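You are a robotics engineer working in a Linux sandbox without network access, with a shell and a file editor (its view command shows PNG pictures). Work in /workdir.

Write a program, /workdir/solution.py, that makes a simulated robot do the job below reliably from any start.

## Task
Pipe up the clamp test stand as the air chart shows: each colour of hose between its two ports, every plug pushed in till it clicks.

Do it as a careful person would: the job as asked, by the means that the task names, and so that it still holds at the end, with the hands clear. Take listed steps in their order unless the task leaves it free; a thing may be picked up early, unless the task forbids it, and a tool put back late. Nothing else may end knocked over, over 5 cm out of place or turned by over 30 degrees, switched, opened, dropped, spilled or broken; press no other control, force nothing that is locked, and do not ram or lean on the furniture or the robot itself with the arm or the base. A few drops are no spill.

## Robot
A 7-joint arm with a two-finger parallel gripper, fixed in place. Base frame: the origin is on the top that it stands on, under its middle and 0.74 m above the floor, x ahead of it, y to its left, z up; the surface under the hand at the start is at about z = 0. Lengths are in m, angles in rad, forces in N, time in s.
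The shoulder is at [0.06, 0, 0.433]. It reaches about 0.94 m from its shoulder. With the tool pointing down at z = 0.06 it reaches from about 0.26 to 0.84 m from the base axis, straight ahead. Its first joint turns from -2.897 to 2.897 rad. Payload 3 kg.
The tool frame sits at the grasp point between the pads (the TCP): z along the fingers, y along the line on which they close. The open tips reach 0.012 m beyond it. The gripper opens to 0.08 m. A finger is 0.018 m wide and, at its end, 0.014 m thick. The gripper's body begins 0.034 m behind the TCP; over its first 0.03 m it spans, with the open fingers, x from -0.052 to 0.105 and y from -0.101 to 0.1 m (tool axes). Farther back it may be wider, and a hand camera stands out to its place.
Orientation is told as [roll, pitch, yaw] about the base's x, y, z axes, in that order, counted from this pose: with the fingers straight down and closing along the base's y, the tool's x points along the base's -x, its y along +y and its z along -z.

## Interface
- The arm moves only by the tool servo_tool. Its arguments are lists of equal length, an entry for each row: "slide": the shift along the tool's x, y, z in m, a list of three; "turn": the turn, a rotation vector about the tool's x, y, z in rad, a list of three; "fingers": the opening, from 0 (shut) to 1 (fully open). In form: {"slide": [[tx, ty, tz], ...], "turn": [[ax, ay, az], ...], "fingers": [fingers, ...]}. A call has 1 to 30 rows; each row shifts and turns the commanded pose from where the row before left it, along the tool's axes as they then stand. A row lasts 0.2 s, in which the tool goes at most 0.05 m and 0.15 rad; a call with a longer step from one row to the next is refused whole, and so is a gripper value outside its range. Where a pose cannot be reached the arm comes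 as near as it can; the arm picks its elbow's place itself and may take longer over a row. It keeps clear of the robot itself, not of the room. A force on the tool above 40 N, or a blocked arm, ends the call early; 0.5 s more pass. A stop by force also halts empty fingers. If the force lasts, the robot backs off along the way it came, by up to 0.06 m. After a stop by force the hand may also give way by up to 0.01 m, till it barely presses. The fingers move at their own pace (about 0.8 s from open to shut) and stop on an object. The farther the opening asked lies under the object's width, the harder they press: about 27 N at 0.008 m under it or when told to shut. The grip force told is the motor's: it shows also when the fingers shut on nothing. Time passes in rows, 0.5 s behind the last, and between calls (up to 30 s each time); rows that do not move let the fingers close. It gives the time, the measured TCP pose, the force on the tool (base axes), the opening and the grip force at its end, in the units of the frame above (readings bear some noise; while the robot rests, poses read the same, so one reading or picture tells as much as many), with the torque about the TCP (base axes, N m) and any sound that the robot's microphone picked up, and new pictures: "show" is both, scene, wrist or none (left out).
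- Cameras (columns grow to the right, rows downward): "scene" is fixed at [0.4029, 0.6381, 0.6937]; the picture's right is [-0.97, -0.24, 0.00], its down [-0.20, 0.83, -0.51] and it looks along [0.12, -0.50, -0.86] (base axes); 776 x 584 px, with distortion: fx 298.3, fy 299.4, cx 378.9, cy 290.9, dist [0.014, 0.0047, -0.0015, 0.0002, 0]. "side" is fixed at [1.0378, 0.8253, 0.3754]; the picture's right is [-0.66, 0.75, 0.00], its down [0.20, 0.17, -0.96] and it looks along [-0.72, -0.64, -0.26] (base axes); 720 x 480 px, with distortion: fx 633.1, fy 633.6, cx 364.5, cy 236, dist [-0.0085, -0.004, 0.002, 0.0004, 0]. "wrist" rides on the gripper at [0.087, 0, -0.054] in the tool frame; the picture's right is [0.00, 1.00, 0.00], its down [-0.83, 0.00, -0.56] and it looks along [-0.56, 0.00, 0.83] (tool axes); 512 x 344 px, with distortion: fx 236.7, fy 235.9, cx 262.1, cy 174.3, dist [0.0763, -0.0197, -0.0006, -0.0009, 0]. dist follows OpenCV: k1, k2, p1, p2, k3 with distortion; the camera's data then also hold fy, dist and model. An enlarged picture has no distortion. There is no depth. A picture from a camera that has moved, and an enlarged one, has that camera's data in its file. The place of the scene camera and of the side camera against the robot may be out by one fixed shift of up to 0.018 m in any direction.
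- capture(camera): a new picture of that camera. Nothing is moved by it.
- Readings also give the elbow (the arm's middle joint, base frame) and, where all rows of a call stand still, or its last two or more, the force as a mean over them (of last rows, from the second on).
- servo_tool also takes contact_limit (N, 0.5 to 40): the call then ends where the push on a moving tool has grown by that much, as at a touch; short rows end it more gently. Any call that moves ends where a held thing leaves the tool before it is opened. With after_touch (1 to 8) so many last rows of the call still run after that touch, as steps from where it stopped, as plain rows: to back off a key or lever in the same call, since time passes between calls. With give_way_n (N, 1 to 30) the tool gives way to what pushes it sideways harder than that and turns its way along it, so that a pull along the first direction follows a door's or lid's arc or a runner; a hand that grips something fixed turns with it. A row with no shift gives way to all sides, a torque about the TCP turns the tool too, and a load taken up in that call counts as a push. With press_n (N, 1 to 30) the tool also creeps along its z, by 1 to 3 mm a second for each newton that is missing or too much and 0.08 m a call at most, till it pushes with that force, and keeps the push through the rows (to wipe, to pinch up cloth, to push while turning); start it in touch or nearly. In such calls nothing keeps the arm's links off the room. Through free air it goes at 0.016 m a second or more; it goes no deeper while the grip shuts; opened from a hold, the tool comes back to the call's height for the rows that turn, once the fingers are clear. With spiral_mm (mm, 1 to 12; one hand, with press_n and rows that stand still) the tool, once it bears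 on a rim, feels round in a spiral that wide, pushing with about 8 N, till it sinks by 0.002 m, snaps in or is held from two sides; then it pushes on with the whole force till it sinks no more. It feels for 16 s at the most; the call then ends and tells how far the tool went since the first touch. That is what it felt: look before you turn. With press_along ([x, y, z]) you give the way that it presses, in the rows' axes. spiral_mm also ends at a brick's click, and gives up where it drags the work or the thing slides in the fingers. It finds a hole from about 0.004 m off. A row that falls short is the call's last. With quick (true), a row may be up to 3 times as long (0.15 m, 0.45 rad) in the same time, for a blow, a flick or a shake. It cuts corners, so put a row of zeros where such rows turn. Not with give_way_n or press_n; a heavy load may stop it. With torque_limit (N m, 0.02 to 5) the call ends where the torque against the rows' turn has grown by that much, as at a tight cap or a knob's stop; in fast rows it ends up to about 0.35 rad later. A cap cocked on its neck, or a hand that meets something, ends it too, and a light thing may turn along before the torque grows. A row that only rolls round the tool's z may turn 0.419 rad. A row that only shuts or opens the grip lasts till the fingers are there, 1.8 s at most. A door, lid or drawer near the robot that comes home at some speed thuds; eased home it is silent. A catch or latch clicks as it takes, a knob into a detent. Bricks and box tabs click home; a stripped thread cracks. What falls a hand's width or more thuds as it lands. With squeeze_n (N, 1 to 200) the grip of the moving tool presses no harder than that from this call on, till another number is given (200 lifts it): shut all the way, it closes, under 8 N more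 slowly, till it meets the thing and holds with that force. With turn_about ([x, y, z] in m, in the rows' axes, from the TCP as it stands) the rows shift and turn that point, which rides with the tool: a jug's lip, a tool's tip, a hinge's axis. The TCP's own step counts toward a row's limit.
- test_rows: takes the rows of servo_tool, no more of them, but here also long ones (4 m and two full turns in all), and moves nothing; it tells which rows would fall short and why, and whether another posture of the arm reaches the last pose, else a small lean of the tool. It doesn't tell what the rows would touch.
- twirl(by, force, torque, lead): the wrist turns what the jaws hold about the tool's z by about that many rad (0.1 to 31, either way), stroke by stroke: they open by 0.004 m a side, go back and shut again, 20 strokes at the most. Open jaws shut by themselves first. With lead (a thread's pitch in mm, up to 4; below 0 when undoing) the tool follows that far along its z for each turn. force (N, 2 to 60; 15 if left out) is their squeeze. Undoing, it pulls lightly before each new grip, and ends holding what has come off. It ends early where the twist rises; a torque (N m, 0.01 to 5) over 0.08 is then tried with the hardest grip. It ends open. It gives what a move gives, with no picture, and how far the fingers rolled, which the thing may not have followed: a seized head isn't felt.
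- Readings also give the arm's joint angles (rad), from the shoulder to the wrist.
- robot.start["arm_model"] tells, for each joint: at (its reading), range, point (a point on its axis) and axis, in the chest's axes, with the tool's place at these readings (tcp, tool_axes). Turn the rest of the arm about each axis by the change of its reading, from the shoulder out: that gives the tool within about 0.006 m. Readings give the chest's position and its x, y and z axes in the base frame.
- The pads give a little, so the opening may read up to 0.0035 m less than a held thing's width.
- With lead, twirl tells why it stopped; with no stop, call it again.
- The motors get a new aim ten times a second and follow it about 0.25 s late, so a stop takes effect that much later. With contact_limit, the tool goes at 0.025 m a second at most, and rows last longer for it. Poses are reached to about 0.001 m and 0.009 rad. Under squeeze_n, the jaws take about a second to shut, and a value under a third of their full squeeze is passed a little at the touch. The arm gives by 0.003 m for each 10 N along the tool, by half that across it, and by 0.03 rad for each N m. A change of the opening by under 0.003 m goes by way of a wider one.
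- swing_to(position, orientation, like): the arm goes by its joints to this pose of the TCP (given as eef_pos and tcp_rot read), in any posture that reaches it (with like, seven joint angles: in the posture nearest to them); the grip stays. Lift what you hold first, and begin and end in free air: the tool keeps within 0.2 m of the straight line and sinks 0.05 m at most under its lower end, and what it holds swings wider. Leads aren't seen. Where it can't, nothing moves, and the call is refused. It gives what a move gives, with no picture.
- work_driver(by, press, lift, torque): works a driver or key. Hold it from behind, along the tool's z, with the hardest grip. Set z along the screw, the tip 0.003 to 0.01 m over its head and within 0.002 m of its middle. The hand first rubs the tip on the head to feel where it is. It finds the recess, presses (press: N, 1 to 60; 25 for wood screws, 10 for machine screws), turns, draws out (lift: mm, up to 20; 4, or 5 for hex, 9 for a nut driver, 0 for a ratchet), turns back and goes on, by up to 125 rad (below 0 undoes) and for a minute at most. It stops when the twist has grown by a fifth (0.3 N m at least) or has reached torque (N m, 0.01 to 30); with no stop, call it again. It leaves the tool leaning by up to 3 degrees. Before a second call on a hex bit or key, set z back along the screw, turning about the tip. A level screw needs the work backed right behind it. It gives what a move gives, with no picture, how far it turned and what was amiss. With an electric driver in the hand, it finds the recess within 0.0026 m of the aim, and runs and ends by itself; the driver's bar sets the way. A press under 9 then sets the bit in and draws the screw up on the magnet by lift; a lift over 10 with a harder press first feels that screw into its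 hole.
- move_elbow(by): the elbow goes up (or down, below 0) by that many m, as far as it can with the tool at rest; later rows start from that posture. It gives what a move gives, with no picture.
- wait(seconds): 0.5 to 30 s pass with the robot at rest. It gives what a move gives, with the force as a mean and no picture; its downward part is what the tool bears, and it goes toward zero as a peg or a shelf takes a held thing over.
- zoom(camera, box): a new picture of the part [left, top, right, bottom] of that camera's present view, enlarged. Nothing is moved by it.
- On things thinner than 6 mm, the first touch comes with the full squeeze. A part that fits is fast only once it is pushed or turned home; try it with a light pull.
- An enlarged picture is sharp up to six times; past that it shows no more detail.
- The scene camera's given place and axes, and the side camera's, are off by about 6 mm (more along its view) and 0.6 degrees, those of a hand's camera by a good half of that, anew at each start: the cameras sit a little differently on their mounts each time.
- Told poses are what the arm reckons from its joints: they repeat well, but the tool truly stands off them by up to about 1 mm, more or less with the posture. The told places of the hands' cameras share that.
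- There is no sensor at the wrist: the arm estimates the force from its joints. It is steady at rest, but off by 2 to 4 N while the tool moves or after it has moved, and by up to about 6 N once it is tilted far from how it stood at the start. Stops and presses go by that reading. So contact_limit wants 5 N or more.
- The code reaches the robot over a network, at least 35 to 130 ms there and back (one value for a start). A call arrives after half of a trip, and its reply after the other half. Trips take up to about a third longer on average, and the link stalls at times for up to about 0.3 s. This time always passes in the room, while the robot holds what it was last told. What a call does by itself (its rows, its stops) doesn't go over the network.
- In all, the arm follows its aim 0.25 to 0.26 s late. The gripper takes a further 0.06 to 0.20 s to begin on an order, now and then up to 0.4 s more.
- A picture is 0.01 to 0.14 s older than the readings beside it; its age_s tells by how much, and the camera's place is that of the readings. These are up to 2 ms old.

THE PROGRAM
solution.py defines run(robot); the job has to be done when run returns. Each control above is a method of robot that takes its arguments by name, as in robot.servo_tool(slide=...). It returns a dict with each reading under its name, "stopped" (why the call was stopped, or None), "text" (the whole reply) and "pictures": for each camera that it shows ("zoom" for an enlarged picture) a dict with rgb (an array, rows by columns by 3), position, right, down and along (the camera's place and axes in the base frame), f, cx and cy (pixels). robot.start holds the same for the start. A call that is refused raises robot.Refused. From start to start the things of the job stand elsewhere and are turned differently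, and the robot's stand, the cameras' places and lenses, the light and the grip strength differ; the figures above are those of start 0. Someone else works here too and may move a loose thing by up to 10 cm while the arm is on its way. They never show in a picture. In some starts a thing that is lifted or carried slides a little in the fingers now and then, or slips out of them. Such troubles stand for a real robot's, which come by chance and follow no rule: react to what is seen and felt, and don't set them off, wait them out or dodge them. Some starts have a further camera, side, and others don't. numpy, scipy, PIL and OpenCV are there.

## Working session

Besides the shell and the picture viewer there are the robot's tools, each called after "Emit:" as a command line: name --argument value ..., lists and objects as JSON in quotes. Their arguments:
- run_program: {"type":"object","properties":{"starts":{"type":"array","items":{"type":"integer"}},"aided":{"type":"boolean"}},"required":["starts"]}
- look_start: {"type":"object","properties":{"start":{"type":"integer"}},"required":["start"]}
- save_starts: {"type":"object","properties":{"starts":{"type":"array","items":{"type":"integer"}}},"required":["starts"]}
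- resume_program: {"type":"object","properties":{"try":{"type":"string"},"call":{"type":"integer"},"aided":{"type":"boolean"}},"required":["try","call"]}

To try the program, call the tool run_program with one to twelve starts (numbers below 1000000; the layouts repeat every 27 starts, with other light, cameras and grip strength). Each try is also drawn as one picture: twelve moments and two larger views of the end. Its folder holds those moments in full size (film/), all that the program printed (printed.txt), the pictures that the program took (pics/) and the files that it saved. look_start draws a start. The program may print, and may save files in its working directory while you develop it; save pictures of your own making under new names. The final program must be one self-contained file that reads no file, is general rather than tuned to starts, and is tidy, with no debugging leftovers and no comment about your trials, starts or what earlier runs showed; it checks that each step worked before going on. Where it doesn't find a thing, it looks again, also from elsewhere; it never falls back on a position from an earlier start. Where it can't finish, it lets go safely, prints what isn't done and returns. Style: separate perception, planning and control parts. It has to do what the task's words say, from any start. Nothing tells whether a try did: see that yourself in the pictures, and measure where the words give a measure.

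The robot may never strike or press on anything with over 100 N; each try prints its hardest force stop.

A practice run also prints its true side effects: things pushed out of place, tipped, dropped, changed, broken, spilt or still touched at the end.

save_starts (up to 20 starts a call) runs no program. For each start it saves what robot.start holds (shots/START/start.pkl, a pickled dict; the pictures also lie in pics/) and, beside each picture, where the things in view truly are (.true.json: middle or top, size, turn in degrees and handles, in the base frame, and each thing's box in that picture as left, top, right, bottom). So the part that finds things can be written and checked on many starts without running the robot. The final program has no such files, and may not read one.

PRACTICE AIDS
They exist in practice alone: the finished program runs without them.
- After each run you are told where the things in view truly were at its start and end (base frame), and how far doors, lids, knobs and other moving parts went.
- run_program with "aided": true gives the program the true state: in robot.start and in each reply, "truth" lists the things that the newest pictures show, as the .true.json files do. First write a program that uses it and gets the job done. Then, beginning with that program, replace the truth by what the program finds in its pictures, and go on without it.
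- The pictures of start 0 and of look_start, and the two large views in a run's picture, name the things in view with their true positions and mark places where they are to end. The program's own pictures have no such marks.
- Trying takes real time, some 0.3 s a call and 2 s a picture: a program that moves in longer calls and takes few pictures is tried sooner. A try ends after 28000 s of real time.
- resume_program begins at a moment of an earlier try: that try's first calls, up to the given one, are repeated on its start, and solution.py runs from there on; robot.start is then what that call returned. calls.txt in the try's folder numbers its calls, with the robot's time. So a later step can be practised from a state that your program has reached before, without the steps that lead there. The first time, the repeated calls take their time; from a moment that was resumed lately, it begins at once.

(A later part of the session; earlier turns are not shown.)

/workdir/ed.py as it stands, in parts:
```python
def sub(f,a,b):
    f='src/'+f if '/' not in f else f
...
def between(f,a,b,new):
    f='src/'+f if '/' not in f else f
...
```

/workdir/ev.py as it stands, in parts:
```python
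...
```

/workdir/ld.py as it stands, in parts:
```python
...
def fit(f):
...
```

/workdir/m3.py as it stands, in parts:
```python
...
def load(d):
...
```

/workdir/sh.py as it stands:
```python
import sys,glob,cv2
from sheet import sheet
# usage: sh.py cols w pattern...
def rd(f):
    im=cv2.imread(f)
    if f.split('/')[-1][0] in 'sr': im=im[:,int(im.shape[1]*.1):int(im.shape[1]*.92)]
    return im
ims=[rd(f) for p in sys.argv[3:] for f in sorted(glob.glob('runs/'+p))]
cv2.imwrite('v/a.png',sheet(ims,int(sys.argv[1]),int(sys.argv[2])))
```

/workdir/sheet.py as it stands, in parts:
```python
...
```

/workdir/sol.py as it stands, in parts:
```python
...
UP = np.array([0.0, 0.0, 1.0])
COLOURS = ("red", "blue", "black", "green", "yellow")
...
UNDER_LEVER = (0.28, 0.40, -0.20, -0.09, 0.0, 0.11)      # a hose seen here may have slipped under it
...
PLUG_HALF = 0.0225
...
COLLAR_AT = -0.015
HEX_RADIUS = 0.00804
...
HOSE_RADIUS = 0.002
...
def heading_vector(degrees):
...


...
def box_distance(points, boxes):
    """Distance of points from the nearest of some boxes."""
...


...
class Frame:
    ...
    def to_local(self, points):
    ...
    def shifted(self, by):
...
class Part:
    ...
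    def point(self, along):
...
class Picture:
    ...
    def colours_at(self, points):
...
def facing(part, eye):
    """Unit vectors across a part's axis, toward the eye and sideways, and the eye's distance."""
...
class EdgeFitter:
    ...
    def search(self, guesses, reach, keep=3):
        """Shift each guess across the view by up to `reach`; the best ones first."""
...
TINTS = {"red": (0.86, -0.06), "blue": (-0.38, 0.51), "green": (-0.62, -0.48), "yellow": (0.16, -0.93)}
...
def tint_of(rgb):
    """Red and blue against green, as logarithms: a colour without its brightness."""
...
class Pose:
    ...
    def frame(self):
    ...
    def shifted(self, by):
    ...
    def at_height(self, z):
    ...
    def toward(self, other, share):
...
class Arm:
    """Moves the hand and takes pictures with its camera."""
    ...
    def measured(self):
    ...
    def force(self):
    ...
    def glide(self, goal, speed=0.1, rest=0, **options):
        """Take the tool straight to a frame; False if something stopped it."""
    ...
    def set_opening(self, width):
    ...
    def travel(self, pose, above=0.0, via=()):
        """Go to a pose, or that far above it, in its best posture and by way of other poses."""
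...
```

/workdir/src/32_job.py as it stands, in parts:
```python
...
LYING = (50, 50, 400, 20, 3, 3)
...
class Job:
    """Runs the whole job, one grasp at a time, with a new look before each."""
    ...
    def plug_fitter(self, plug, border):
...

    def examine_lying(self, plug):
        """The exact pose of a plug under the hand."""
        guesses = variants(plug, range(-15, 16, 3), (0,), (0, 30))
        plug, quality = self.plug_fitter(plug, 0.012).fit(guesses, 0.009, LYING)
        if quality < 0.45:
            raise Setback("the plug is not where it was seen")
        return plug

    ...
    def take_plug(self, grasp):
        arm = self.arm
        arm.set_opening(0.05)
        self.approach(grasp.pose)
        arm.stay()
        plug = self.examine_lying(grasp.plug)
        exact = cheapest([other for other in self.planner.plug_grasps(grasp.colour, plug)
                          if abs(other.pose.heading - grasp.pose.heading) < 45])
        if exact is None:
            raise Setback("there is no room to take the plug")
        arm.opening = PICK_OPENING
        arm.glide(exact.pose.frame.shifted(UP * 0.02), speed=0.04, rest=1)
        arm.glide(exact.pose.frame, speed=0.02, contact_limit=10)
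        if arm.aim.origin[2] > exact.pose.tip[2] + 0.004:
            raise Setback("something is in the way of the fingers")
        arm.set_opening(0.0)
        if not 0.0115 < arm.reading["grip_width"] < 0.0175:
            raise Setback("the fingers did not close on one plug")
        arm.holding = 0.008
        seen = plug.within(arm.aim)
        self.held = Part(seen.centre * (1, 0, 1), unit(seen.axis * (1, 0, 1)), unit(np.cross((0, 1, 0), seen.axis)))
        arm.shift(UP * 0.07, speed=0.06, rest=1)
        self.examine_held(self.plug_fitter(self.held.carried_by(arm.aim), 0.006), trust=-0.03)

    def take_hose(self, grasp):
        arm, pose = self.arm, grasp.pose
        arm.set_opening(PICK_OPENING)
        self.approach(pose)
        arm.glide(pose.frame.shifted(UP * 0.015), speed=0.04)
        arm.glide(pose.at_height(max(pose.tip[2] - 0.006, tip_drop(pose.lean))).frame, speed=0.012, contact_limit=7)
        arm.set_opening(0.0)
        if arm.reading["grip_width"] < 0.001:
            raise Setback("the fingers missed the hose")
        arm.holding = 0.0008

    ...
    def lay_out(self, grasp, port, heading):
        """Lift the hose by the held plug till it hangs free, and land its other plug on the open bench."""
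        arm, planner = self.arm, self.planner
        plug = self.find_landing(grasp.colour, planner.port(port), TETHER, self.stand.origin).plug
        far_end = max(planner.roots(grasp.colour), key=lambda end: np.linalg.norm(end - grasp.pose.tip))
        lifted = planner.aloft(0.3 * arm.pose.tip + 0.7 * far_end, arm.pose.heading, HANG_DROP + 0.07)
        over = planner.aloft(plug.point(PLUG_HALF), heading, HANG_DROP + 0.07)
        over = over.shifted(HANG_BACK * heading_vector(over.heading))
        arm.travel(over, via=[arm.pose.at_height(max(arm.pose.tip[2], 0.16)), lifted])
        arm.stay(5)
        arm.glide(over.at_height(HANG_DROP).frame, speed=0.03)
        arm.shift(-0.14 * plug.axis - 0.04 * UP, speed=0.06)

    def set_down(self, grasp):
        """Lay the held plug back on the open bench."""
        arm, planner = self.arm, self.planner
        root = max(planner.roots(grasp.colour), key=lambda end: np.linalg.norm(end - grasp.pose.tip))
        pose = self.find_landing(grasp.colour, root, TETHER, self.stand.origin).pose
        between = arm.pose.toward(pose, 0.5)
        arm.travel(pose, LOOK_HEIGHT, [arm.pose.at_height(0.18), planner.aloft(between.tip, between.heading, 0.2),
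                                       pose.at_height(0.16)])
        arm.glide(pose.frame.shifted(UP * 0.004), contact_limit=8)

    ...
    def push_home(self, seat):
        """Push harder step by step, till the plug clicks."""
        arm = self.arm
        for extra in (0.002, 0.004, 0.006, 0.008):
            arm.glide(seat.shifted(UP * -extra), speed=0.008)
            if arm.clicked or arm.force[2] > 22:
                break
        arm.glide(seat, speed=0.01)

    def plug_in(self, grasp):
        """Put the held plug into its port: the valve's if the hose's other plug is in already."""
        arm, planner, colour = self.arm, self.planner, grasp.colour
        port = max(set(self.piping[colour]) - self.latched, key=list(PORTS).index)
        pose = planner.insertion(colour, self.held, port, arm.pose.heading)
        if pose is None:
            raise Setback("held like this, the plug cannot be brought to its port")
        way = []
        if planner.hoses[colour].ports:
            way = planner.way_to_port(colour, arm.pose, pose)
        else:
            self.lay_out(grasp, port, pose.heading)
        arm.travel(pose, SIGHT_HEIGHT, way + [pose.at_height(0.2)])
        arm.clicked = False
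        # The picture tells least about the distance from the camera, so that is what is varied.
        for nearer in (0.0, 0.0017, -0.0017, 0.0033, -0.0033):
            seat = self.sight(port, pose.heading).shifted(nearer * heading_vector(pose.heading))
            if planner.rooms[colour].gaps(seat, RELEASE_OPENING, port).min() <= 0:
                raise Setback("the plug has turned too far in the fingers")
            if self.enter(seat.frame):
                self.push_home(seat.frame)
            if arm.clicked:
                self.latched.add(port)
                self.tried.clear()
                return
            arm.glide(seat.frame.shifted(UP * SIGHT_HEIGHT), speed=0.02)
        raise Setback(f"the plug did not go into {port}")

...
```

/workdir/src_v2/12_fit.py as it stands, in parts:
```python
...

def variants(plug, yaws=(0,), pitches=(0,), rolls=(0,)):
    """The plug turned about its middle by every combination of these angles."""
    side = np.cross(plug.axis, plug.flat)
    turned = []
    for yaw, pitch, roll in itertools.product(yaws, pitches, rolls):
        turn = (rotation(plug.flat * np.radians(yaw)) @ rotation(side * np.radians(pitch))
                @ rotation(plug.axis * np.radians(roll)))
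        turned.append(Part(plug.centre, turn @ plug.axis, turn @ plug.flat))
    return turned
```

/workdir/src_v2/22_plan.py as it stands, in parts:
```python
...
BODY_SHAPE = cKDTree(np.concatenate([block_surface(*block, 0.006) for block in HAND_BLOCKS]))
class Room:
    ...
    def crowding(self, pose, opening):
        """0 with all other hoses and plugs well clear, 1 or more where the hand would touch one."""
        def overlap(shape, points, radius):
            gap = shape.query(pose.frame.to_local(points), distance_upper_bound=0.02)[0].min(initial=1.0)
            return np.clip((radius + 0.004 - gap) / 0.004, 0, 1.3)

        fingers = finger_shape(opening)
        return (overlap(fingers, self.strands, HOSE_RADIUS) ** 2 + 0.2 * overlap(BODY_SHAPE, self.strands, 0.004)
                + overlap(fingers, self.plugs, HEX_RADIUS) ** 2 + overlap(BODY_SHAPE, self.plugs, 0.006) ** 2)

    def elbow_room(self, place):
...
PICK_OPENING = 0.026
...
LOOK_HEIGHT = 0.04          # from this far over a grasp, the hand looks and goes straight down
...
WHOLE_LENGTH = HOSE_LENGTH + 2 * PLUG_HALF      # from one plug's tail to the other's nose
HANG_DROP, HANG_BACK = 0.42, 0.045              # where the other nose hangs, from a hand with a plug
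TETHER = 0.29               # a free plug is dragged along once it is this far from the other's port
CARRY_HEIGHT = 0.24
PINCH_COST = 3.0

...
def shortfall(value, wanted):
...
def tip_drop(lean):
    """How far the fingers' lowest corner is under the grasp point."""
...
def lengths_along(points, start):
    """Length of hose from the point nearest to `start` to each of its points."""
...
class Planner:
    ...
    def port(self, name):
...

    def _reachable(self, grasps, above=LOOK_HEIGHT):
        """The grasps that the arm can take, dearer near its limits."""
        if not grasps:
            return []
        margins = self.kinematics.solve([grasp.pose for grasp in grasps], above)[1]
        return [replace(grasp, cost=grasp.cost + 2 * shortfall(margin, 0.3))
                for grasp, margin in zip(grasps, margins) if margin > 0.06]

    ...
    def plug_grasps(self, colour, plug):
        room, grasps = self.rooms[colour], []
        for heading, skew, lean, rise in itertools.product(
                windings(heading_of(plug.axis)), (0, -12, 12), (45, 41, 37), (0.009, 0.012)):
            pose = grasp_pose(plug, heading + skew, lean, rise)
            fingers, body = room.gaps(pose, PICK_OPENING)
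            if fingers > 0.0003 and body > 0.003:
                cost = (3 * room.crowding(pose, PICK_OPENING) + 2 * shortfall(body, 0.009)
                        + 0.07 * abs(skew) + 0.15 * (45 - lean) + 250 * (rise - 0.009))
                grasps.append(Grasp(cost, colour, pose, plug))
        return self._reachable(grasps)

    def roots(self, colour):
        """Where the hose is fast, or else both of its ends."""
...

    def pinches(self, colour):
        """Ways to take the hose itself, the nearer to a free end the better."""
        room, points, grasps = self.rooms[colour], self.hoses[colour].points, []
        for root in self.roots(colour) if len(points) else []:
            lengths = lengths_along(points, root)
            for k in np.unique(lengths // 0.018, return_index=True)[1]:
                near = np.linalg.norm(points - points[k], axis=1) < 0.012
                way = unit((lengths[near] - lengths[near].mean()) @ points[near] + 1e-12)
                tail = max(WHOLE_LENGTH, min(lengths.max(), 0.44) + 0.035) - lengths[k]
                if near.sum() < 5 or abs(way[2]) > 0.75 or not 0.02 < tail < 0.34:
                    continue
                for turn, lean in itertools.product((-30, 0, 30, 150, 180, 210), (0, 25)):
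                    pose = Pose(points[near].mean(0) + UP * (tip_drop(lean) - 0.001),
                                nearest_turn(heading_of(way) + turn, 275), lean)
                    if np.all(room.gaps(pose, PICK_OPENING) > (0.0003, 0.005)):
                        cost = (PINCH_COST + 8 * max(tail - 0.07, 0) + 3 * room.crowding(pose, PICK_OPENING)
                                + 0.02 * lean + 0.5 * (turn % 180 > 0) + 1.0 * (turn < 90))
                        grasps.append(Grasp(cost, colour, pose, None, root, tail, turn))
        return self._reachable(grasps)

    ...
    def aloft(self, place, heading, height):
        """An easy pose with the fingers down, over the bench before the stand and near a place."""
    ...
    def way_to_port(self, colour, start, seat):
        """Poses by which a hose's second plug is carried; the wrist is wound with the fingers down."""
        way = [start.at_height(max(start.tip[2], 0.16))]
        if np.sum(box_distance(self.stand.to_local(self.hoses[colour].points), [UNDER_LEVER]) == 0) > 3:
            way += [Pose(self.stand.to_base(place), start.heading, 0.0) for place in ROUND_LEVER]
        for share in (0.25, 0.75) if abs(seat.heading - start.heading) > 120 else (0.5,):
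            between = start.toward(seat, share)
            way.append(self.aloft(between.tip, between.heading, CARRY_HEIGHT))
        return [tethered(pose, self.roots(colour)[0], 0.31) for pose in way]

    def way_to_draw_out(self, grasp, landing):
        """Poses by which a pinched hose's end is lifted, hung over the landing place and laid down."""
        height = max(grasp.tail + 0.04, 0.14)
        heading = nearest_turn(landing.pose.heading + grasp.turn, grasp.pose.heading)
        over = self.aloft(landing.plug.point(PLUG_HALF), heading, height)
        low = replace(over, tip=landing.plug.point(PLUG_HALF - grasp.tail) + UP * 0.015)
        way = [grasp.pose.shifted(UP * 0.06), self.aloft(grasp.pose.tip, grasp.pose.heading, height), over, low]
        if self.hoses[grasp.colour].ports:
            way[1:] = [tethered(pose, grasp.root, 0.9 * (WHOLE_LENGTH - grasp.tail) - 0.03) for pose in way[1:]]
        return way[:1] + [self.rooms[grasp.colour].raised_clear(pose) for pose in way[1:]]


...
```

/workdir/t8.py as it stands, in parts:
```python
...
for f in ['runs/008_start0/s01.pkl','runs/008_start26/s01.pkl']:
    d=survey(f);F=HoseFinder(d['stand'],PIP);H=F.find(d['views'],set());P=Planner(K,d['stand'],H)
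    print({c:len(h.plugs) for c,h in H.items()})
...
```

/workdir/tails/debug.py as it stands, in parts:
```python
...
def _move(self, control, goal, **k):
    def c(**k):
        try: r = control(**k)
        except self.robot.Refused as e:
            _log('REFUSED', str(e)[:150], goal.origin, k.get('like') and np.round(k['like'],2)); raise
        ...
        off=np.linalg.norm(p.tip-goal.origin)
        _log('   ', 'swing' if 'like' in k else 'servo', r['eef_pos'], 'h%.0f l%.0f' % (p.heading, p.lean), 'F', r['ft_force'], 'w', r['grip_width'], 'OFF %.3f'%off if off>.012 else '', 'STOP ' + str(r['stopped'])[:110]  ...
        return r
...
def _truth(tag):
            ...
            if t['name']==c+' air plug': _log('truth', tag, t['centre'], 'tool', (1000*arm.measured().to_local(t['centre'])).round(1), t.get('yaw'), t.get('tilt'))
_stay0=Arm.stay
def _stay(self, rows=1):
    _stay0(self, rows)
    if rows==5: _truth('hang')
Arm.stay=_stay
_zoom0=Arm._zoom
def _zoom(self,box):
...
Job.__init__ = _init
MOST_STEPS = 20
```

```bash
cd /workdir && cat > t14.py <<'EOF'
import sys,glob,re
for f in sorted(glob.glob('runs/%s/log.txt'%sys.argv[1])):
    L=open(f).read().splitlines();o=[]
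    for i,l in enumerate(L):
        if '> take_plug' in l:
            for j in range(i,min(i+16,len(L)-3)):
                if ' fit ' in L[j]:
                    m=re.search(r'servo \[(\S+), (\S+), (\S+)\] h(\S+) l(\S+) F \[\S+ \S+ (\S+)\]',L[j+2]);w=re.search(r' w (\S+)',L[j+3])
                    if m and w:o.append('%.1f/l%s/%s/w%.1f'%(float(m[3])*1000,m[5],m[6],1000*float(w[1])))
                    break
    print(f[5:17],*o)
EOF
python t14.py '009*'
```

```text
009_start0/l 16.2/l42/-0.1/w14.7 15.8/l46/2.1/w13.2 15.7/l46/0.9/w15.0 15.8/l46/1.7/w13.0 16.0/l46/1.5/w14.7 15.4/l47/2.7/w15.0 15.7/l45/0.6/w15.0 15.9/l47/-0.3/w14.5 16.4/l38/0.8/w14.5 16.2/l45/1.2/w15.0 16.4/l47/0.3/w14.5 15.9/l48/1.5/w13.2 15.9/l47/-0.9/w15.0 16.1/l47/-0.8/w14.7
009_start1/l 15.8/l47/0.9/w14.7 17.2/l47/1.1/w14.6 15.5/l46/-0.4/w14.7 15.4/l46/0.5/w14.8 16.1/l47/-1.2/w14.8 15.6/l46/1.6/w14.6 16.0/l48/-0.1/w14.8 15.7/l47/1.0/w14.8 19.6/l44/-0.2/w14.6 16.0/l47/0.9/w13.2 18.7/l47/4.1/w13.6 18.5/l47/5.5/w14.6
009_start26/ 15.6/l47/1.3/w14.7 16.6/l41/0.6/w15.0 16.0/l47/1.8/w14.7 16.3/l46/1.2/w14.7 15.6/l48/2.5/w14.7 15.8/l47/0.5/w15.0 15.5/l44/3.3/w14.7 16.0/l46/1.7/w14.7 16.3/l40/1.8/w15.0 15.3/l46/1.1/w15.0
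009_start3/l 15.9/l47/0.5/w14.7 17.1/l44/0.2/w14.7 18.3/l47/0.4/w14.7 19.6/l43/-0.2/w14.8 15.8/l47/0.7/w14.8 20.0/l28/0.3/w14.8 16.5/l40/1.7/w15.0
009_start4/l 15.8/l46/1.3/w15.0 16.3/l47/0.3/w14.8 15.3/l46/0.5/w15.0 16.3/l45/0.2/w15.0 15.7/l47/0.9/w15.0 16.1/l46/-0.2/w14.8 17.3/l47/-0.2/w14.7 15.5/l43/0.3/w14.7 15.6/l47/0.7/w14.8 20.9/l40/0.3/w14.6
009_start5/l 15.5/l47/1.5/w14.7 16.7/l43/0.5/w14.5 16.4/l46/0.1/w14.5 16.4/l47/0.2/w14.5 16.2/l47/2.9/w14.5 16.1/l47/0.6/w13.0 16.3/l45/0.1/w14.5 15.3/l48/0.3/w14.9 15.3/l47/-0.3/w14.3 16.0/l47/0.1/w14.7 15.5/l47/-0.8/w14.5
```

```bash
cd /workdir && cat > e1.py <<'EOF'
from ed import *
P='22_plan.py';J='32_job.py'
sub(P,'HANG_DROP, HANG_BACK = 0.42, 0.045              #','HANG_DROP, HANG_BACK = 0.402, 0.055             #')
sub(P,'PINCH_COST = 3.0','PINCH_COST = 4.0')
sub(P,'''        return (overlap(fingers, self.strands, HOSE_RADIUS) ** 2 + 0.2 * overlap(BODY_SHAPE, self.strands, 0.004)
                + overlap(fingers, self.plugs, HEX_RADIUS) ** 2 + overlap(BODY_SHAPE, self.plugs, 0.006) ** 2)
''','''        return (overlap(fingers, self.strands, HOSE_RADIUS) ** 2 + 0.2 * overlap(BODY_SHAPE, self.strands, 0.004)
                + 2 * overlap(fingers, self.plugs, 0.006) ** 2 + 2 * overlap(BODY_SHAPE, self.plugs, 0.005) ** 2)
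''')
sub(P,'''    def _reachable(self, grasps, above=LOOK_HEIGHT):''','''    def _reachable(self, grasps, above=LOOK_HEIGHT, least=0.02):''')
sub(P,'''grasp.cost + 2 * shortfall(margin, 0.3))
                for grasp, margin in zip(grasps, margins) if margin > 0.06]''','''grasp.cost + 2 * shortfall(margin, 0.3) + 8 * shortfall(margin, 0.12))
                for grasp, margin in zip(grasps, margins) if margin > least]''')
sub(P,', least=0.02):','):');sub(P,'if margin > least]','if margin > 0.02]')
sub(P,'''                cost = (3 * room.crowding(pose, PICK_OPENING) + 2 * shortfall(body, 0.009)''','''                cost = (2 * room.crowding(pose, PICK_OPENING) + 4 * shortfall(body, 0.009)''')
sub(P,'''    def pinches(self, colour):''','''    def _whole_length(self, hose, lengths):
        """How far it is from a hose's root to its far nose, given the lengths to its points."""
        for plug in hose.plugs:
            gaps = np.linalg.norm(hose.points - plug.point(-PLUG_HALF), axis=1)
            to_nose = lengths[gaps.argmin()] + gaps.min() + 2 * PLUG_HALF
            if to_nose > lengths.max():
                return to_nose
        return max(WHOLE_LENGTH, min(lengths.max(), 0.44) + 0.035)

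    def pinches(self, colour):''')
sub(P,'''            lengths = lengths_along(points, root)
''','''            lengths = lengths_along(points, root)
            tails = self._whole_length(self.hoses[colour], lengths) - lengths
''')
sub(P,'''                tail = max(WHOLE_LENGTH, min(lengths.max(), 0.44) + 0.035) - lengths[k]
                if near.sum() < 5 or abs(way[2]) > 0.75 or not 0.02 < tail < 0.34:''','''                tail = tails[k]
                if near.sum() < 5 or abs(way[2]) > 0.75 or not 0.055 < tail < 0.34:''')
sub(P,'''        way = [start.at_height(max(start.tip[2], 0.16))]
        if np.sum(box_distance(self.stand.to_local(self.hoses[colour].points), [UNDER_LEVER]) == 0) > 3:
            way += [''','''        way = [start.at_height(0.3)]
        if np.sum(box_distance(self.stand.to_local(self.hoses[colour].points), [UNDER_LEVER]) == 0) > 3:
            way = [start.at_height(0.16)] + [''')
sub(P,'''        height = max(grasp.tail + 0.04, 0.14)
''','''        begun = bool(self.hoses[grasp.colour].ports)
        height = max(grasp.tail + 0.04, 0.14)
''')
sub(P,'''        way = [grasp.pose.shifted(UP * 0.06), self.aloft(grasp.pose.tip, grasp.pose.heading, height), over, low]
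        if self.hoses[grasp.colour].ports:
''','''        lifted = self.aloft(grasp.pose.tip, grasp.pose.heading, max(height, 0.28 * begun))
        way = [grasp.pose.shifted(UP * 0.08), lifted, over, low]
        if begun:
''')
sub(J,'''        arm.glide(pose.frame.shifted(UP * 0.015), speed=0.04)
        arm.glide(pose.at_height(max(pose.tip[2] - 0.006, tip_drop(pose.lean))).frame, speed=0.012, contact_limit=7)
        arm.set_opening(0.0)
''','''        lowest = pose.at_height(max(pose.tip[2] - 0.006, tip_drop(pose.lean) - 0.0005))
        if arm.glide(pose.frame.shifted(UP * 0.003), speed=0.02, contact_limit=9):
            arm.glide(lowest.frame, speed=0.003, contact_limit=6)
        arm.glide(arm.measured().shifted(UP * 0.0006))
        arm.set_opening(0.0)
''')
between(J,'''        far_end = max(planner.roots''','''    def set_down''','''        far_end = max(planner.roots(grasp.colour), key=lambda end: np.linalg.norm(end - grasp.pose.tip))
        lifted = planner.aloft(0.2 * arm.pose.tip + 0.8 * far_end, heading, HANG_DROP + 0.05)
        over = planner.aloft(plug.point(PLUG_HALF), heading, HANG_DROP + 0.05)
        over = over.shifted(HANG_BACK * heading_vector(over.heading))
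        arm.travel(lifted.at_height(0.34), via=[arm.pose.at_height(max(arm.pose.tip[2], 0.16))])
        for pose in (lifted, lifted.toward(over, 0.5), over, over.at_height(HANG_DROP + 0.015)):
            arm.glide(pose.frame, speed=0.05)
        arm.glide(over.at_height(HANG_DROP - 0.005).frame, speed=0.005)
        return arm.pose.shifted(-0.14 * plug.axis - 0.04 * UP)

''')
sub(J,'''        """Lift the hose by the held plug till it hangs free, and land its other plug on the open bench."""
''','''        """Lift the hose by the held plug, slowly lest it swing, and stand its other plug on the open bench.

        Returns the pose to go on by, which tips that plug over toward the port.
        """
''')
sub(J,'''        way = []
        if planner''','''        if planner''')
sub(J,'''            self.lay_out(grasp, port, pose.heading)
''','''            way = [self.lay_out(grasp, port, pose.heading)]
''')
between(J,'''        """Push harder step''','''    def plug_in''','''        """Push harder step by step, till the plug has clicked and bears on its shoulder."""
        arm = self.arm
        for extra in (0.002, 0.004, 0.006, 0.008, 0.010):
            arm.glide(seat.shifted(UP * -extra), speed=0.008)
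            if arm.force[2] > (11 if arm.clicked else 22):
                break
        arm.glide(arm.measured(), speed=0.01)

''')
sub('tails/debug.py',"""'w', r['grip_width'],""","""'w', r['grip_width'], ('ELBOW %s'%r['elbow'] if self.kinematics.stand is not None and self.kinematics.stand.to_local(r['elbow'])[1]<-.24 else ''),""")
sub('tails/debug.py','''_stay0=Arm.stay
def _stay(self, rows=1):
    _stay0(self, rows)
    if rows==5: _truth('hang')
Arm.stay=_stay
''','''_lay0=Job.lay_out
def _lay(self, *a):
    r=_lay0(self, *a); _truth('hang'); return r
Job.lay_out=_lay
''')
sub('tails/debug.py','MOST_STEPS = 20','MOST_STEPS = 24')
EOF
python e1.py; ./build.sh; cat > t15.py <<'EOF'
from ld import *
import re,collections
R=collections.defaultdict(list)
for r in sorted(glob.glob('runs/009*')):
    cast=pickle.load(open(r+'/s01.pkl','rb'))['cast'];first=False
    for l in open(r+'/log.txt'):
        m=re.search(r'next_grasp.*Grasp\(\S+ (\w+)',l)
        if m:c=m[1];first=True
        m=re.search(r' fit (\d+) plug',l)
        if m and first:
            first=False;d=fit(r+'/f%03d.pkl'%int(m[1]));p=d['part']
            if d['q']<.45:continue
            side=facing(p,d['p'].eye)[1]
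            pts=p.point(np.linspace(-.018,-.012,5))[:,None]+np.linspace(-.005,.005,9)[:,None]*side
            rgb=np.median(d['p'].colours_at(pts),axis=(0,1));R[c].append(tint_of(rgb)-cast)
for c in R:print(c,np.min(R[c],0),np.max(R[c],0),TINTS.get(c))
EOF
python t15.py
```

```text
black [ 0.01 -0.03] [0.05 0.02] None
red [ 1.01 -0.15] [ 1.14 -0.1 ] (0.86, -0.06)
blue [-0.55  0.57] [-0.48  0.61] (-0.38, 0.51)
yellow [ 0.19 -1.43] [ 0.24 -1.22] (0.16, -0.93)
green [-0.86 -0.64] [-0.79 -0.59] (-0.62, -0.48)
```

```bash
cd /workdir && cat > e1.py <<'EOF'
from ed import *
P='22_plan.py';J='32_job.py'
sub('12_fit.py','''def variants(plug''','''def collar_colour(picture, plug, cast):
    across = np.outer(np.linspace(-0.005, 0.005, 9), facing(plug, picture.eye)[1])
    spots = plug.point(COLLAR_AT + np.linspace(-0.003, 0.003, 5))[:, None] + across
    tint = tint_of(np.median(picture.colours_at(spots), axis=(0, 1))) - cast
    return min(COLOURS, key=lambda colour: np.linalg.norm(tint - TINTS.get(colour, 0)))


def variants(plug''')
sub(J,'''    def examine_lying(self, plug):''','''    def examine_lying(self, plug, colour):''')
sub(J,'''        guesses = variants(plug, range(-15, 16, 3), (0,), (0, 30))
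        plug, quality = self.plug_fitter(plug, 0.012).fit(guesses, 0.009, LYING)
        if quality < 0.45:
''','''        fitter = self.plug_fitter(plug, 0.012)
        plug, quality = fitter.fit(variants(plug, range(-15, 16, 3), (0,), (0, 30)), 0.009, LYING)
        if quality < 0.45 or collar_colour(fitter.picture, plug, self.cast) != colour:
''')
sub(J,'self.examine_lying(grasp.plug)','self.examine_lying(grasp.plug, grasp.colour)')
EOF
python e1.py; ./build.sh tails/debug.py; sed -i 's/P=Planner(K,d/K.stand=d["stand"];P=Planner(K,d/' t8.py; python t8.py | tail -16 | cut -c1-200
```

```text
{'red': 2, 'blue': 2, 'black': 2, 'green': 2, 'yellow': 2}
black 8.6 Pose(tip=array([0.62, 0.32, 0.02]), heading=np.float64(372.0), lean=np.float64(41.0)) 1.3166301250457764
red 0.3 [0.   0.2  0.01] 138 136.0 [0.44] 4 0.9 0.6 0.2
blue 1.8 [0.15 0.16 0.01] 88 92.0 [0.38] 4 1.0 0.4 0.1
black 1.2 [0.2  0.2  0.01] 96 152.0 [0.12] 3 0.8 0.5 0.2
green 1.4 [-0.2   0.21  0.01] 100 444.0 [0.28] 4 1.2 0.5 0.3
yellow 6.7 [-0.22  0.14  0.01] 85 392.0 [0.16] 5 0.7 0.5 0.3
[(array([0.19, 0.29, 0.09]), 360), (array([0.24, 0.29, 0.14]), 360), (array([0.25, 0.29, 0.14]), 365), (array([0.25, 0.29, 0.02]), 365)]
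{'red': 2, 'blue': 2, 'black': 2, 'green': 2, 'yellow': 2}
black 8.0 Pose(tip=array([0.71, 0.41, 0.02]), heading=np.float64(363.0), lean=np.float64(45.0)) 1.0065464973449707
red 1.3 [0.05 0.17 0.01] 134 136.0 [0.42] 4 0.8 0.3 0.2
blue 0.8 [0.05 0.17 0.01] 110 92.0 [0.3] 4 1.1 0.5 0.2
black 1.7 [0.13 0.17 0.01] 112 152.0 [0.23] 3 1.0 0.3 0.2
green 1.3 [-0.17  0.21  0.01] 94 448.0 [0.44] 5 1.2 0.8 0.3
yellow 2.7 [-0.28  0.21  0.01] 97 424.0 [0.33] 6 1.2 0.7 0.4
[(array([0.34, 0.2 , 0.11]), 388), (array([0.34, 0.25, 0.14]), 388), (array([0.31, 0.38, 0.14]), 350), (array([0.37, 0.37, 0.02]), 350)]
```

Emit:
run_program --starts '[27,55,30,53,6,8]'

```text
start 27: the program ran to its end; ended at 1365 s after 1179 calls; force stops 0; side effects: air hose yellow is still touched; picture: runs/011_start27/film.png
truly, at the start (base frame, m): green air hose middle [0.388, 0.358, 0.004]; green air plug middle [0.609, 0.367, 0.007], turned -87.0 degrees; green air plug middle [0.168, 0.343, 0.007], turned -87.0 degrees; black air hose middle [0.412, 0.282, 0.004]; black air plug middle [0.629, 0.319, 0.007], turned -80.0 degrees; black air plug middle [0.196, 0.238, 0.007], turned -79.0 degrees; red air hose middle [0.339, 0.302, 0.004]; red air plug middle [0.559, 0.32, 0.007], turned -85.0 degrees; red air plug middle [0.119, 0.289, 0.007], turned -86.0 degrees; yellow air hose middle [0.54, 0.242, 0.004]; yellow air plug middle [0.761, 0.243, 0.007], turned -89.0 degrees; yellow air plug middle [0.32, 0.234, 0.007], turned -88.0 degrees; blue air hose middle [0.301, 0.217, 0.004]; blue air plug middle [0.522, 0.211, 0.007], turned -92.0 degrees; blue air plug middle [0.081, 0.23, 0.007], turned -93.0 degrees; air chart middle [0.446, -0.106, 0.133], turned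 -180.0 degrees
truly, at the end (base frame, m): green air hose middle [0.224, 0.149, 0.048]; green air plug middle [0.277, 0.066, 0.08], turned -41.0 degrees; green air plug middle [0.232, 0.337, 0.007], turned -170.0 degrees; black air hose middle [0.553, 0.059, 0.098]; black air plug middle [0.662, 0.041, 0.08], turned 62.0 degrees; black air plug middle [0.43, 0.127, 0.068], turned -40.0 degrees; red air hose middle [0.607, 0.098, 0.071]; red air plug middle [0.514, 0.127, 0.068], turned -151.0 degrees; red air plug middle [0.642, 0.133, 0.068], turned -168.0 degrees; yellow air hose middle [0.161, 0.142, 0.081]; yellow air plug middle [0.188, 0.066, 0.08], turned -89.0 degrees; yellow air plug middle [0.222, 0.297, 0.007], turned 172.0 degrees; blue air hose middle [0.301, 0.213, 0.004]; blue air plug middle [0.522, 0.208, 0.007], turned -92.0 degrees; blue air plug middle [0.082, 0.23, 0.007], turned -93.0 degrees; air chart middle [0.446, -0.106, 0.133], turned -180.0 degrees
With the black hose: a pose is out of reach.
With the red hose: a pose is out of reach.
With the red hose: a pose is out of reach.
With the red hose: a pose is out of reach.
With the red hose: a pose is out of reach.
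With the black hose: held like this, the plug cannot be brought to its port.
With the black hose: a pose is out of reach.
With the red hose: a pose is out of reach.
With the red hose: a pose is out of reach.
With the green hose: the arm found no way.
With the green hose: something is in the way of the fingers.
With the green hose: the arm found no way.
With the green hose: the arm found no way.
Not done: no plug in valve GRIP, valve LIFT, valve DROP, clamp CLOSE.

start 55: the program ran to its end; ended at 1209 s after 954 calls; force stops 1, the hardest at 40 N; side effects: air hose yellow is still touched; picture: runs/011_start55/film.png
truly, at the start (base frame, m): green air hose middle [0.321, 0.373, 0.004]; green air plug middle [0.541, 0.381, 0.007], turned -88.0 degrees; green air plug middle [0.1, 0.361, 0.007], turned -87.0 degrees; black air hose middle [0.515, 0.373, 0.003]; black air plug middle [0.731, 0.327, 0.007], turned -102.0 degrees; black air plug middle [0.298, 0.413, 0.007], turned -101.0 degrees; red air hose middle [0.349, 0.308, 0.004]; red air plug middle [0.57, 0.316, 0.007], turned -88.0 degrees; red air plug middle [0.129, 0.306, 0.007], turned -89.0 degrees; yellow air hose middle [0.504, 0.276, 0.004]; yellow air plug middle [0.724, 0.263, 0.007], turned -93.0 degrees; yellow air plug middle [0.283, 0.282, 0.007], turned -92.0 degrees; blue air hose middle [0.318, 0.258, 0.004]; blue air plug middle [0.538, 0.253, 0.007], turned -92.0 degrees; blue air plug middle [0.097, 0.269, 0.007], turned -92.0 degrees; air chart middle [0.438, -0.073, 0.133], turned 178.0 degrees
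truly, at the end (base frame, m): green air hose middle [0.279, 0.124, 0.092]; green air plug middle [0.277, 0.116, 0.08], turned -52.0 degrees; green air plug middle [0.388, 0.177, 0.068], turned -87.0 degrees; black air hose middle [0.584, 0.146, 0.09]; black air plug middle [0.43, 0.177, 0.068], turned -44.0 degrees; black air plug middle [0.662, 0.091, 0.08], turned -87.0 degrees; red air hose middle [0.579, 0.189, 0.072]; red air plug middle [0.514, 0.177, 0.068], turned -92.0 degrees; red air plug middle [0.642, 0.183, 0.07], turned 144.0 degrees; yellow air hose middle [0.225, 0.165, 0.086]; yellow air plug middle [0.346, 0.177, 0.068], turned 18.0 degrees; yellow air plug middle [0.188, 0.116, 0.08], turned 150.0 degrees; blue air hose middle [0.556, 0.119, 0.079]; blue air plug middle [0.472, 0.177, 0.068], turned -87.0 degrees; blue air plug middle [0.573, 0.091, 0.08], turned 160.0 degrees
With the red hose: a pose is out of reach.
With the red hose: the fingers missed the hose.
All ten plugs have clicked in.

start 30: the program ran to its end; ended at 1382 s after 1167 calls; force stops 1, the hardest at 40 N; side effects: none; picture: runs/011_start30/film.png
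truly, at the start (base frame, m): green air hose middle [0.437, 0.319, 0.003]; green air plug middle [0.655, 0.313, 0.007], turned -81.0 degrees; green air plug middle [0.218, 0.339, 0.007], turned -90.0 degrees; black air hose middle [0.642, 0.26, 0.005]; black air plug middle [0.852, 0.209, 0.007], turned -90.0 degrees; black air plug middle [0.432, 0.301, 0.007], turned -84.0 degrees; red air hose middle [0.393, 0.319, 0.005]; red air plug middle [0.608, 0.35, 0.007], turned -94.0 degrees; red air plug middle [0.18, 0.264, 0.007], turned -80.0 degrees; yellow air hose middle [0.579, 0.241, 0.004]; yellow air plug middle [0.797, 0.271, 0.007], turned -79.0 degrees; yellow air plug middle [0.36, 0.244, 0.007], turned -100.0 degrees; blue air hose middle [0.307, 0.219, 0.004]; blue air plug middle [0.527, 0.204, 0.007], turned -94.0 degrees; blue air plug middle [0.087, 0.239, 0.007], turned -95.0 degrees
truly, at the end (base frame, m): green air hose middle [0.29, 0.083, 0.097]; green air plug middle [0.277, 0.066, 0.08], turned -39.0 degrees; green air plug middle [0.388, 0.127, 0.068], turned -72.0 degrees; black air hose middle [0.577, 0.091, 0.098]; black air plug middle [0.43, 0.127, 0.069], turned -100.0 degrees; black air plug middle [0.662, 0.041, 0.081], turned -62.0 degrees; red air hose middle [0.571, 0.073, 0.074]; red air plug middle [0.514, 0.127, 0.069], turned 141.0 degrees; red air plug middle [0.642, 0.133, 0.068], turned -167.0 degrees; yellow air hose middle [0.263, 0.036, 0.114]; yellow air plug middle [0.346, 0.127, 0.068], turned 2.0 degrees; yellow air plug middle [0.188, 0.066, 0.08], turned -151.0 degrees; blue air hose middle [0.555, 0.071, 0.081]; blue air plug middle [0.472, 0.127, 0.068], turned -179.0 degrees; blue air plug middle [0.573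, 0.041, 0.08], turned -57.0 degrees
With the yellow hose: the arm found no way.
With the green hose: the arm found no way.
With the green hose: the arm found no way.
With the green hose: the arm found no way.
With the blue hose: a pose is out of reach.
All ten plugs have clicked in.

start 53: the program ran to its end; ended at 1234 s after 1093 calls; force stops 0; side effects: none; picture: runs/011_start53/film.png
truly, at the start (base frame, m): green air hose middle [0.486, 0.392, 0.004]; green air plug middle [0.704, 0.368, 0.007], turned -88.0 degrees; green air plug middle [0.267, 0.41, 0.007], turned -95.0 degrees; black air hose middle [0.502, 0.378, 0.004]; black air plug middle [0.718, 0.41, 0.007], turned -89.0 degrees; black air plug middle [0.284, 0.344, 0.007], turned -85.0 degrees; red air hose middle [0.508, 0.265, 0.007]; red air plug middle [0.723, 0.308, 0.007], turned -86.0 degrees; red air plug middle [0.306, 0.18, 0.017], turned -58.0 degrees; yellow air hose middle [0.624, 0.295, 0.004]; yellow air plug middle [0.844, 0.291, 0.007], turned -91.0 degrees; yellow air plug middle [0.403, 0.296, 0.007], turned -90.0 degrees; blue air hose middle [0.408, 0.271, 0.004]; blue air plug middle [0.628, 0.254, 0.007], turned -94.0 degrees; blue air plug middle [0.188, 0.292, 0.007], turned -93.0 degrees
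truly, at the end (base frame, m): green air hose middle [0.363, 0.119, 0.091]; green air plug middle [0.327, 0.116, 0.08], turned -33.0 degrees; green air plug middle [0.438, 0.177, 0.068], turned 8.0 degrees; black air hose middle [0.633, 0.144, 0.086]; black air plug middle [0.48, 0.177, 0.068], turned -71.0 degrees; black air plug middle [0.712, 0.091, 0.08], turned -87.0 degrees; red air hose middle [0.584, 0.183, 0.081]; red air plug middle [0.692, 0.183, 0.068], turned 76.0 degrees; red air plug middle [0.564, 0.177, 0.068], turned 167.0 degrees; yellow air hose middle [0.132, 0.133, 0.027]; yellow air plug middle [-0.042, 0.177, 0.007], turned -166.0 degrees; yellow air plug middle [0.238, 0.116, 0.08], turned -179.0 degrees; blue air hose middle [0.576, 0.088, 0.073]; blue air plug middle [0.522, 0.177, 0.068], turned -160.0 degrees; blue air plug middle [0.623, 0.091, 0.08], turned 160.0 degrees
With the yellow hose: something is in the way of the fingers.
With the yellow hose: it slipped out of the fingers.
With the yellow hose: it slipped out of the fingers.
With the yellow hose: the plug is not properly in the fingers.
With the yellow hose: it slipped out of the fingers.
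With the green hose: the arm found no way.
Stopped: no hose that is still to do can be taken.
Not done: no plug in valve DROP.

start 6: the program ran to its end; ended at 1441 s after 1160 calls; force stops 3, the hardest at 47 N; side effects: none; picture: runs/011_start6/film.png
truly, at the start (base frame, m): green air hose middle [0.427, 0.362, 0.004]; green air plug middle [0.647, 0.344, 0.007], turned -94.0 degrees; green air plug middle [0.207, 0.375, 0.007], turned -94.0 degrees; black air hose middle [0.509, 0.253, 0.004]; black air plug middle [0.729, 0.27, 0.007], turned -86.0 degrees; black air plug middle [0.289, 0.232, 0.007], turned -85.0 degrees; red air hose middle [0.351, 0.301, 0.004]; red air plug middle [0.57, 0.291, 0.007], turned -86.0 degrees; red air plug middle [0.134, 0.339, 0.007], turned -100.0 degrees; yellow air hose middle [0.586, 0.228, 0.004]; yellow air plug middle [0.806, 0.218, 0.007], turned -92.0 degrees; yellow air plug middle [0.365, 0.231, 0.007], turned -91.0 degrees; blue air hose middle [0.407, 0.217, 0.004]; blue air plug middle [0.628, 0.208, 0.007], turned -93.0 degrees; blue air plug middle [0.187, 0.232, 0.007], turned -94.0 degrees
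truly, at the end (base frame, m): green air hose middle [0.427, 0.352, 0.004]; green air plug middle [0.647, 0.344, 0.007], turned -89.0 degrees; green air plug middle [0.208, 0.375, 0.007], turned -96.0 degrees; black air hose middle [0.638, 0.092, 0.095]; black air plug middle [0.48, 0.127, 0.068], turned -43.0 degrees; black air plug middle [0.712, 0.041, 0.08], turned -96.0 degrees; red air hose middle [0.817, 0.18, 0.022]; red air plug middle [0.777, 0.202, 0.007], turned 121.0 degrees; red air plug middle [0.741, 0.232, 0.008], turned 130.0 degrees; yellow air hose middle [0.264, 0.126, 0.029]; yellow air plug middle [0.237, 0.066, 0.08], turned -119.0 degrees; yellow air plug middle [0.423, 0.206, 0.008], turned -124.0 degrees; blue air hose middle [0.577, 0.036, 0.077]; blue air plug middle [0.522, 0.127, 0.068], turned -160.0 degrees; blue air plug middle [0.623, 0.041, 0.08], turned 158.0 degrees
With the red hose: the plug did not go into regulator AIR.
With the yellow hose: the fingers missed the hose.
With the yellow hose: the fingers missed the hose.
With the red hose: the fingers missed the hose.
With the yellow hose: it slipped out of the fingers.
With the yellow hose: it slipped out of the fingers.
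With the yellow hose: it slipped out of the fingers.
With the yellow hose: it slipped out of the fingers.
With the yellow hose: it slipped out of the fingers.
Not done: no plug in valve SUPPLY, valve LIFT, valve DROP, regulator AIR, pin unit UP.

start 8: the program ran to its end; ended at 961 s after 858 calls; force stops 0; side effects: none; picture: runs/011_start8/film.png
truly, at the start (base frame, m): green air hose middle [0.45, 0.414, 0.004]; green air plug middle [0.671, 0.423, 0.007], turned -87.0 degrees; green air plug middle [0.23, 0.399, 0.007], turned -84.0 degrees; black air hose middle [0.524, 0.388, 0.004]; black air plug middle [0.743, 0.373, 0.007], turned -96.0 degrees; black air plug middle [0.306, 0.369, 0.007], turned -76.0 degrees; red air hose middle [0.434, 0.344, 0.004]; red air plug middle [0.652, 0.374, 0.007], turned -82.0 degrees; red air plug middle [0.215, 0.319, 0.007], turned -83.0 degrees; yellow air hose middle [0.6, 0.272, 0.004]; yellow air plug middle [0.82, 0.251, 0.007], turned -95.0 degrees; yellow air plug middle [0.38, 0.287, 0.007], turned -94.0 degrees; blue air hose middle [0.441, 0.261, 0.004]; blue air plug middle [0.661, 0.256, 0.007], turned -92.0 degrees; blue air plug middle [0.22, 0.271, 0.007], turned -92.0 degrees; air chart middle [0.482, -0.107, 0.133], turned 179.0 degrees
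truly, at the end (base frame, m): green air hose middle [0.327, 0.129, 0.092]; green air plug middle [0.327, 0.116, 0.08], turned -71.0 degrees; green air plug middle [0.438, 0.177, 0.068], turned -63.0 degrees; black air hose middle [0.627, 0.142, 0.071]; black air plug middle [0.48, 0.177, 0.069], turned -77.0 degrees; black air plug middle [0.712, 0.091, 0.08], turned -88.0 degrees; red air hose middle [0.665, 0.197, 0.069]; red air plug middle [0.692, 0.183, 0.068], turned 92.0 degrees; red air plug middle [0.564, 0.177, 0.068], turned 123.0 degrees; yellow air hose middle [0.281, 0.147, 0.066]; yellow air plug middle [0.396, 0.177, 0.068], turned 43.0 degrees; yellow air plug middle [0.238, 0.116, 0.08], turned -179.0 degrees; blue air hose middle [0.571, 0.108, 0.087]; blue air plug middle [0.522, 0.177, 0.068], turned -153.0 degrees; blue air plug middle [0.623, 0.091, 0.08], turned 155.0 degrees
With the black hose: the plug is not where it was seen.
With the red hose: there is no room to take the plug.
With the yellow hose: something is in the way of the fingers.
All ten plugs have clicked in.
```

```bash
cd /workdir; python ev.py '011_start*'; grep -c ELBOW runs/011*/log.txt; ls runs/011_start55/film | tail -3; L() { ls runs/011_start$1/r*.jpg | tail -1 | cut -c6-; }; python sh.py 3 640 $(L 27) $(L 55) $(L 30) $(L 53) $(L 6) $(L 8)
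```

```text
011_start27 1:bla(lay_out a pose is out of reach) 2:red(lay_out a pose is out of reach) 3:red(lay_out a pose is out of reach) 4:red(lay_out a pose is out of reach) 5:red(lay_out a pose is out of reach) 6:bla(plug_in held like this, the plug cannot be) 7:bla(lay_out a pose is out of reach) 8:bla+* 9:bla~ 10:bla+* 11:red(lay_out a pose is out of reach) 12:red(lay_out a pose is out of reach) 13:red+* 14:red+* 15:yel~ 16:yel-+* 17:gre+* 18:gre~ 19:gre[REF@c947][REF@c947][REF@c947][REF@c947][REF@c947](plug_in the arm found no way) 20:gre(take_plug something is in the way of the f) 21:gre[REF@c1031][REF@c1031][REF@c1031][REF@c1031][REF@c1031](plug_in the arm found no way) 22:gre~ 23:gre[REF@c1115][REF@c1115][REF@c1115][REF@c1115][REF@c1115](plug_in the arm found no way) 24:yel~[thud]
011_start30 1:red+* 2:red~ 3:red+* 4:bla+* 5:bla+* 6:yel[REF@c347][REF@c347][REF@c347](lay_out the arm found no way)[REF@c348][REF@c348] 7:yel+* 8:gre+* 9:gre~ 10:gre[REF@c546][REF@c546][REF@c546][REF@c546][REF@c546](plug_in the arm found no way) 11:gre[REF@c594][REF@c594][REF@c594][REF@c594][REF@c594](plug_in the arm found no way) 12:gre[REF@c640][REF@c640][REF@c640][REF@c640][REF@c640](plug_in the arm found no way) 13:gre~ 14:gre~ 15:gre[REF@c765][REF@c765][REF@c765][REF@c765]+* 16:blu~ 17:yel~ 18:yel~[F40@c896][thud] 19:yel+* 20:blu(lay_out a pose is out of reach) 21:blu+* 22:blu+*
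011_start53 1:bla+* 2:bla+* 3:blu+* 4:blu+* 5:yel~ 6:yel+* 7:yel(take_plug something is in the way of the f) 8:yel~ 9:yel[thud](plug_in it slipped out of the fingers) 10:yel~ 11:yel[thud](plug_in it slipped out of the fingers) 12:yel(sight the plug is not properly in the fing) 13:yel[thud](plug_in it slipped out of the fingers) 14:gre+* 15:gre[REF@c760][REF@c760][REF@c760](plug_in the arm found no way) 16:gre+* 17:red~ 18:red+* 19:red~ 20:red+*
011_start55 1:red(lay_out a pose is out of reach) 2:red+* 3:red~(take_hose the fingers missed the hose) 4:red~[thud] 5:red~ 6:red+* 7:bla+* 8:bla+* 9:blu~[F40@c472] 10:blu+* 11:blu~ 12:blu+* 13:yel~ 14:yel+* 15:yel+* 16:gre+* 17:gre~ 18:gre+*
011_start6 1:red+* 2:red~ 3:red+* 4:bla+*[?][thud] 5:red~[?][thud] 6:bla~ 7:bla~ 8:bla+* 9:red+--+-(plug_in the plug did not go into regulator) 10:blu+* 11:blu+* 12:red~ 13:yel~(take_hose the fingers missed the hose) 14:yel~(take_hose the fingers missed the hose) 15:red~(take_hose the fingers missed the hose) 16:yel~[F40@c817] 17:yel[REF@c861]+* 18:yel~[F40@c911] 19:yel[thud](plug_in it slipped out of the fingers) 20:yel[thud][F40@c999](plug_in it slipped out of the fingers) 21:yel[thud](plug_in it slipped out of the fingers) 22:yel[thud](plug_in it slipped out of the fingers) 23:yel~ 24:yel[thud](plug_in it slipped out of the fingers)
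011_start8 1:bla+* 2:bla(take_plug the plug is not where it was see) 3:bla+* 4:red+* 5:red(take_plug there is no room to take the plu) 6:red~ 7:red+* 8:blu+* 9:blu+* 10:yel~ 11:yel+* 12:yel(take_plug something is in the way of the f) 13:yel~ 14:yel+* 15:gre+* 16:gre+*
runs/011_start27/log.txt:0
runs/011_start30/log.txt:0
runs/011_start53/log.txt:0
runs/011_start55/log.txt:0
runs/011_start6/log.txt:0
runs/011_start8/log.txt:0
09_847s.png
10_1046s.png
11_1209s.png
```

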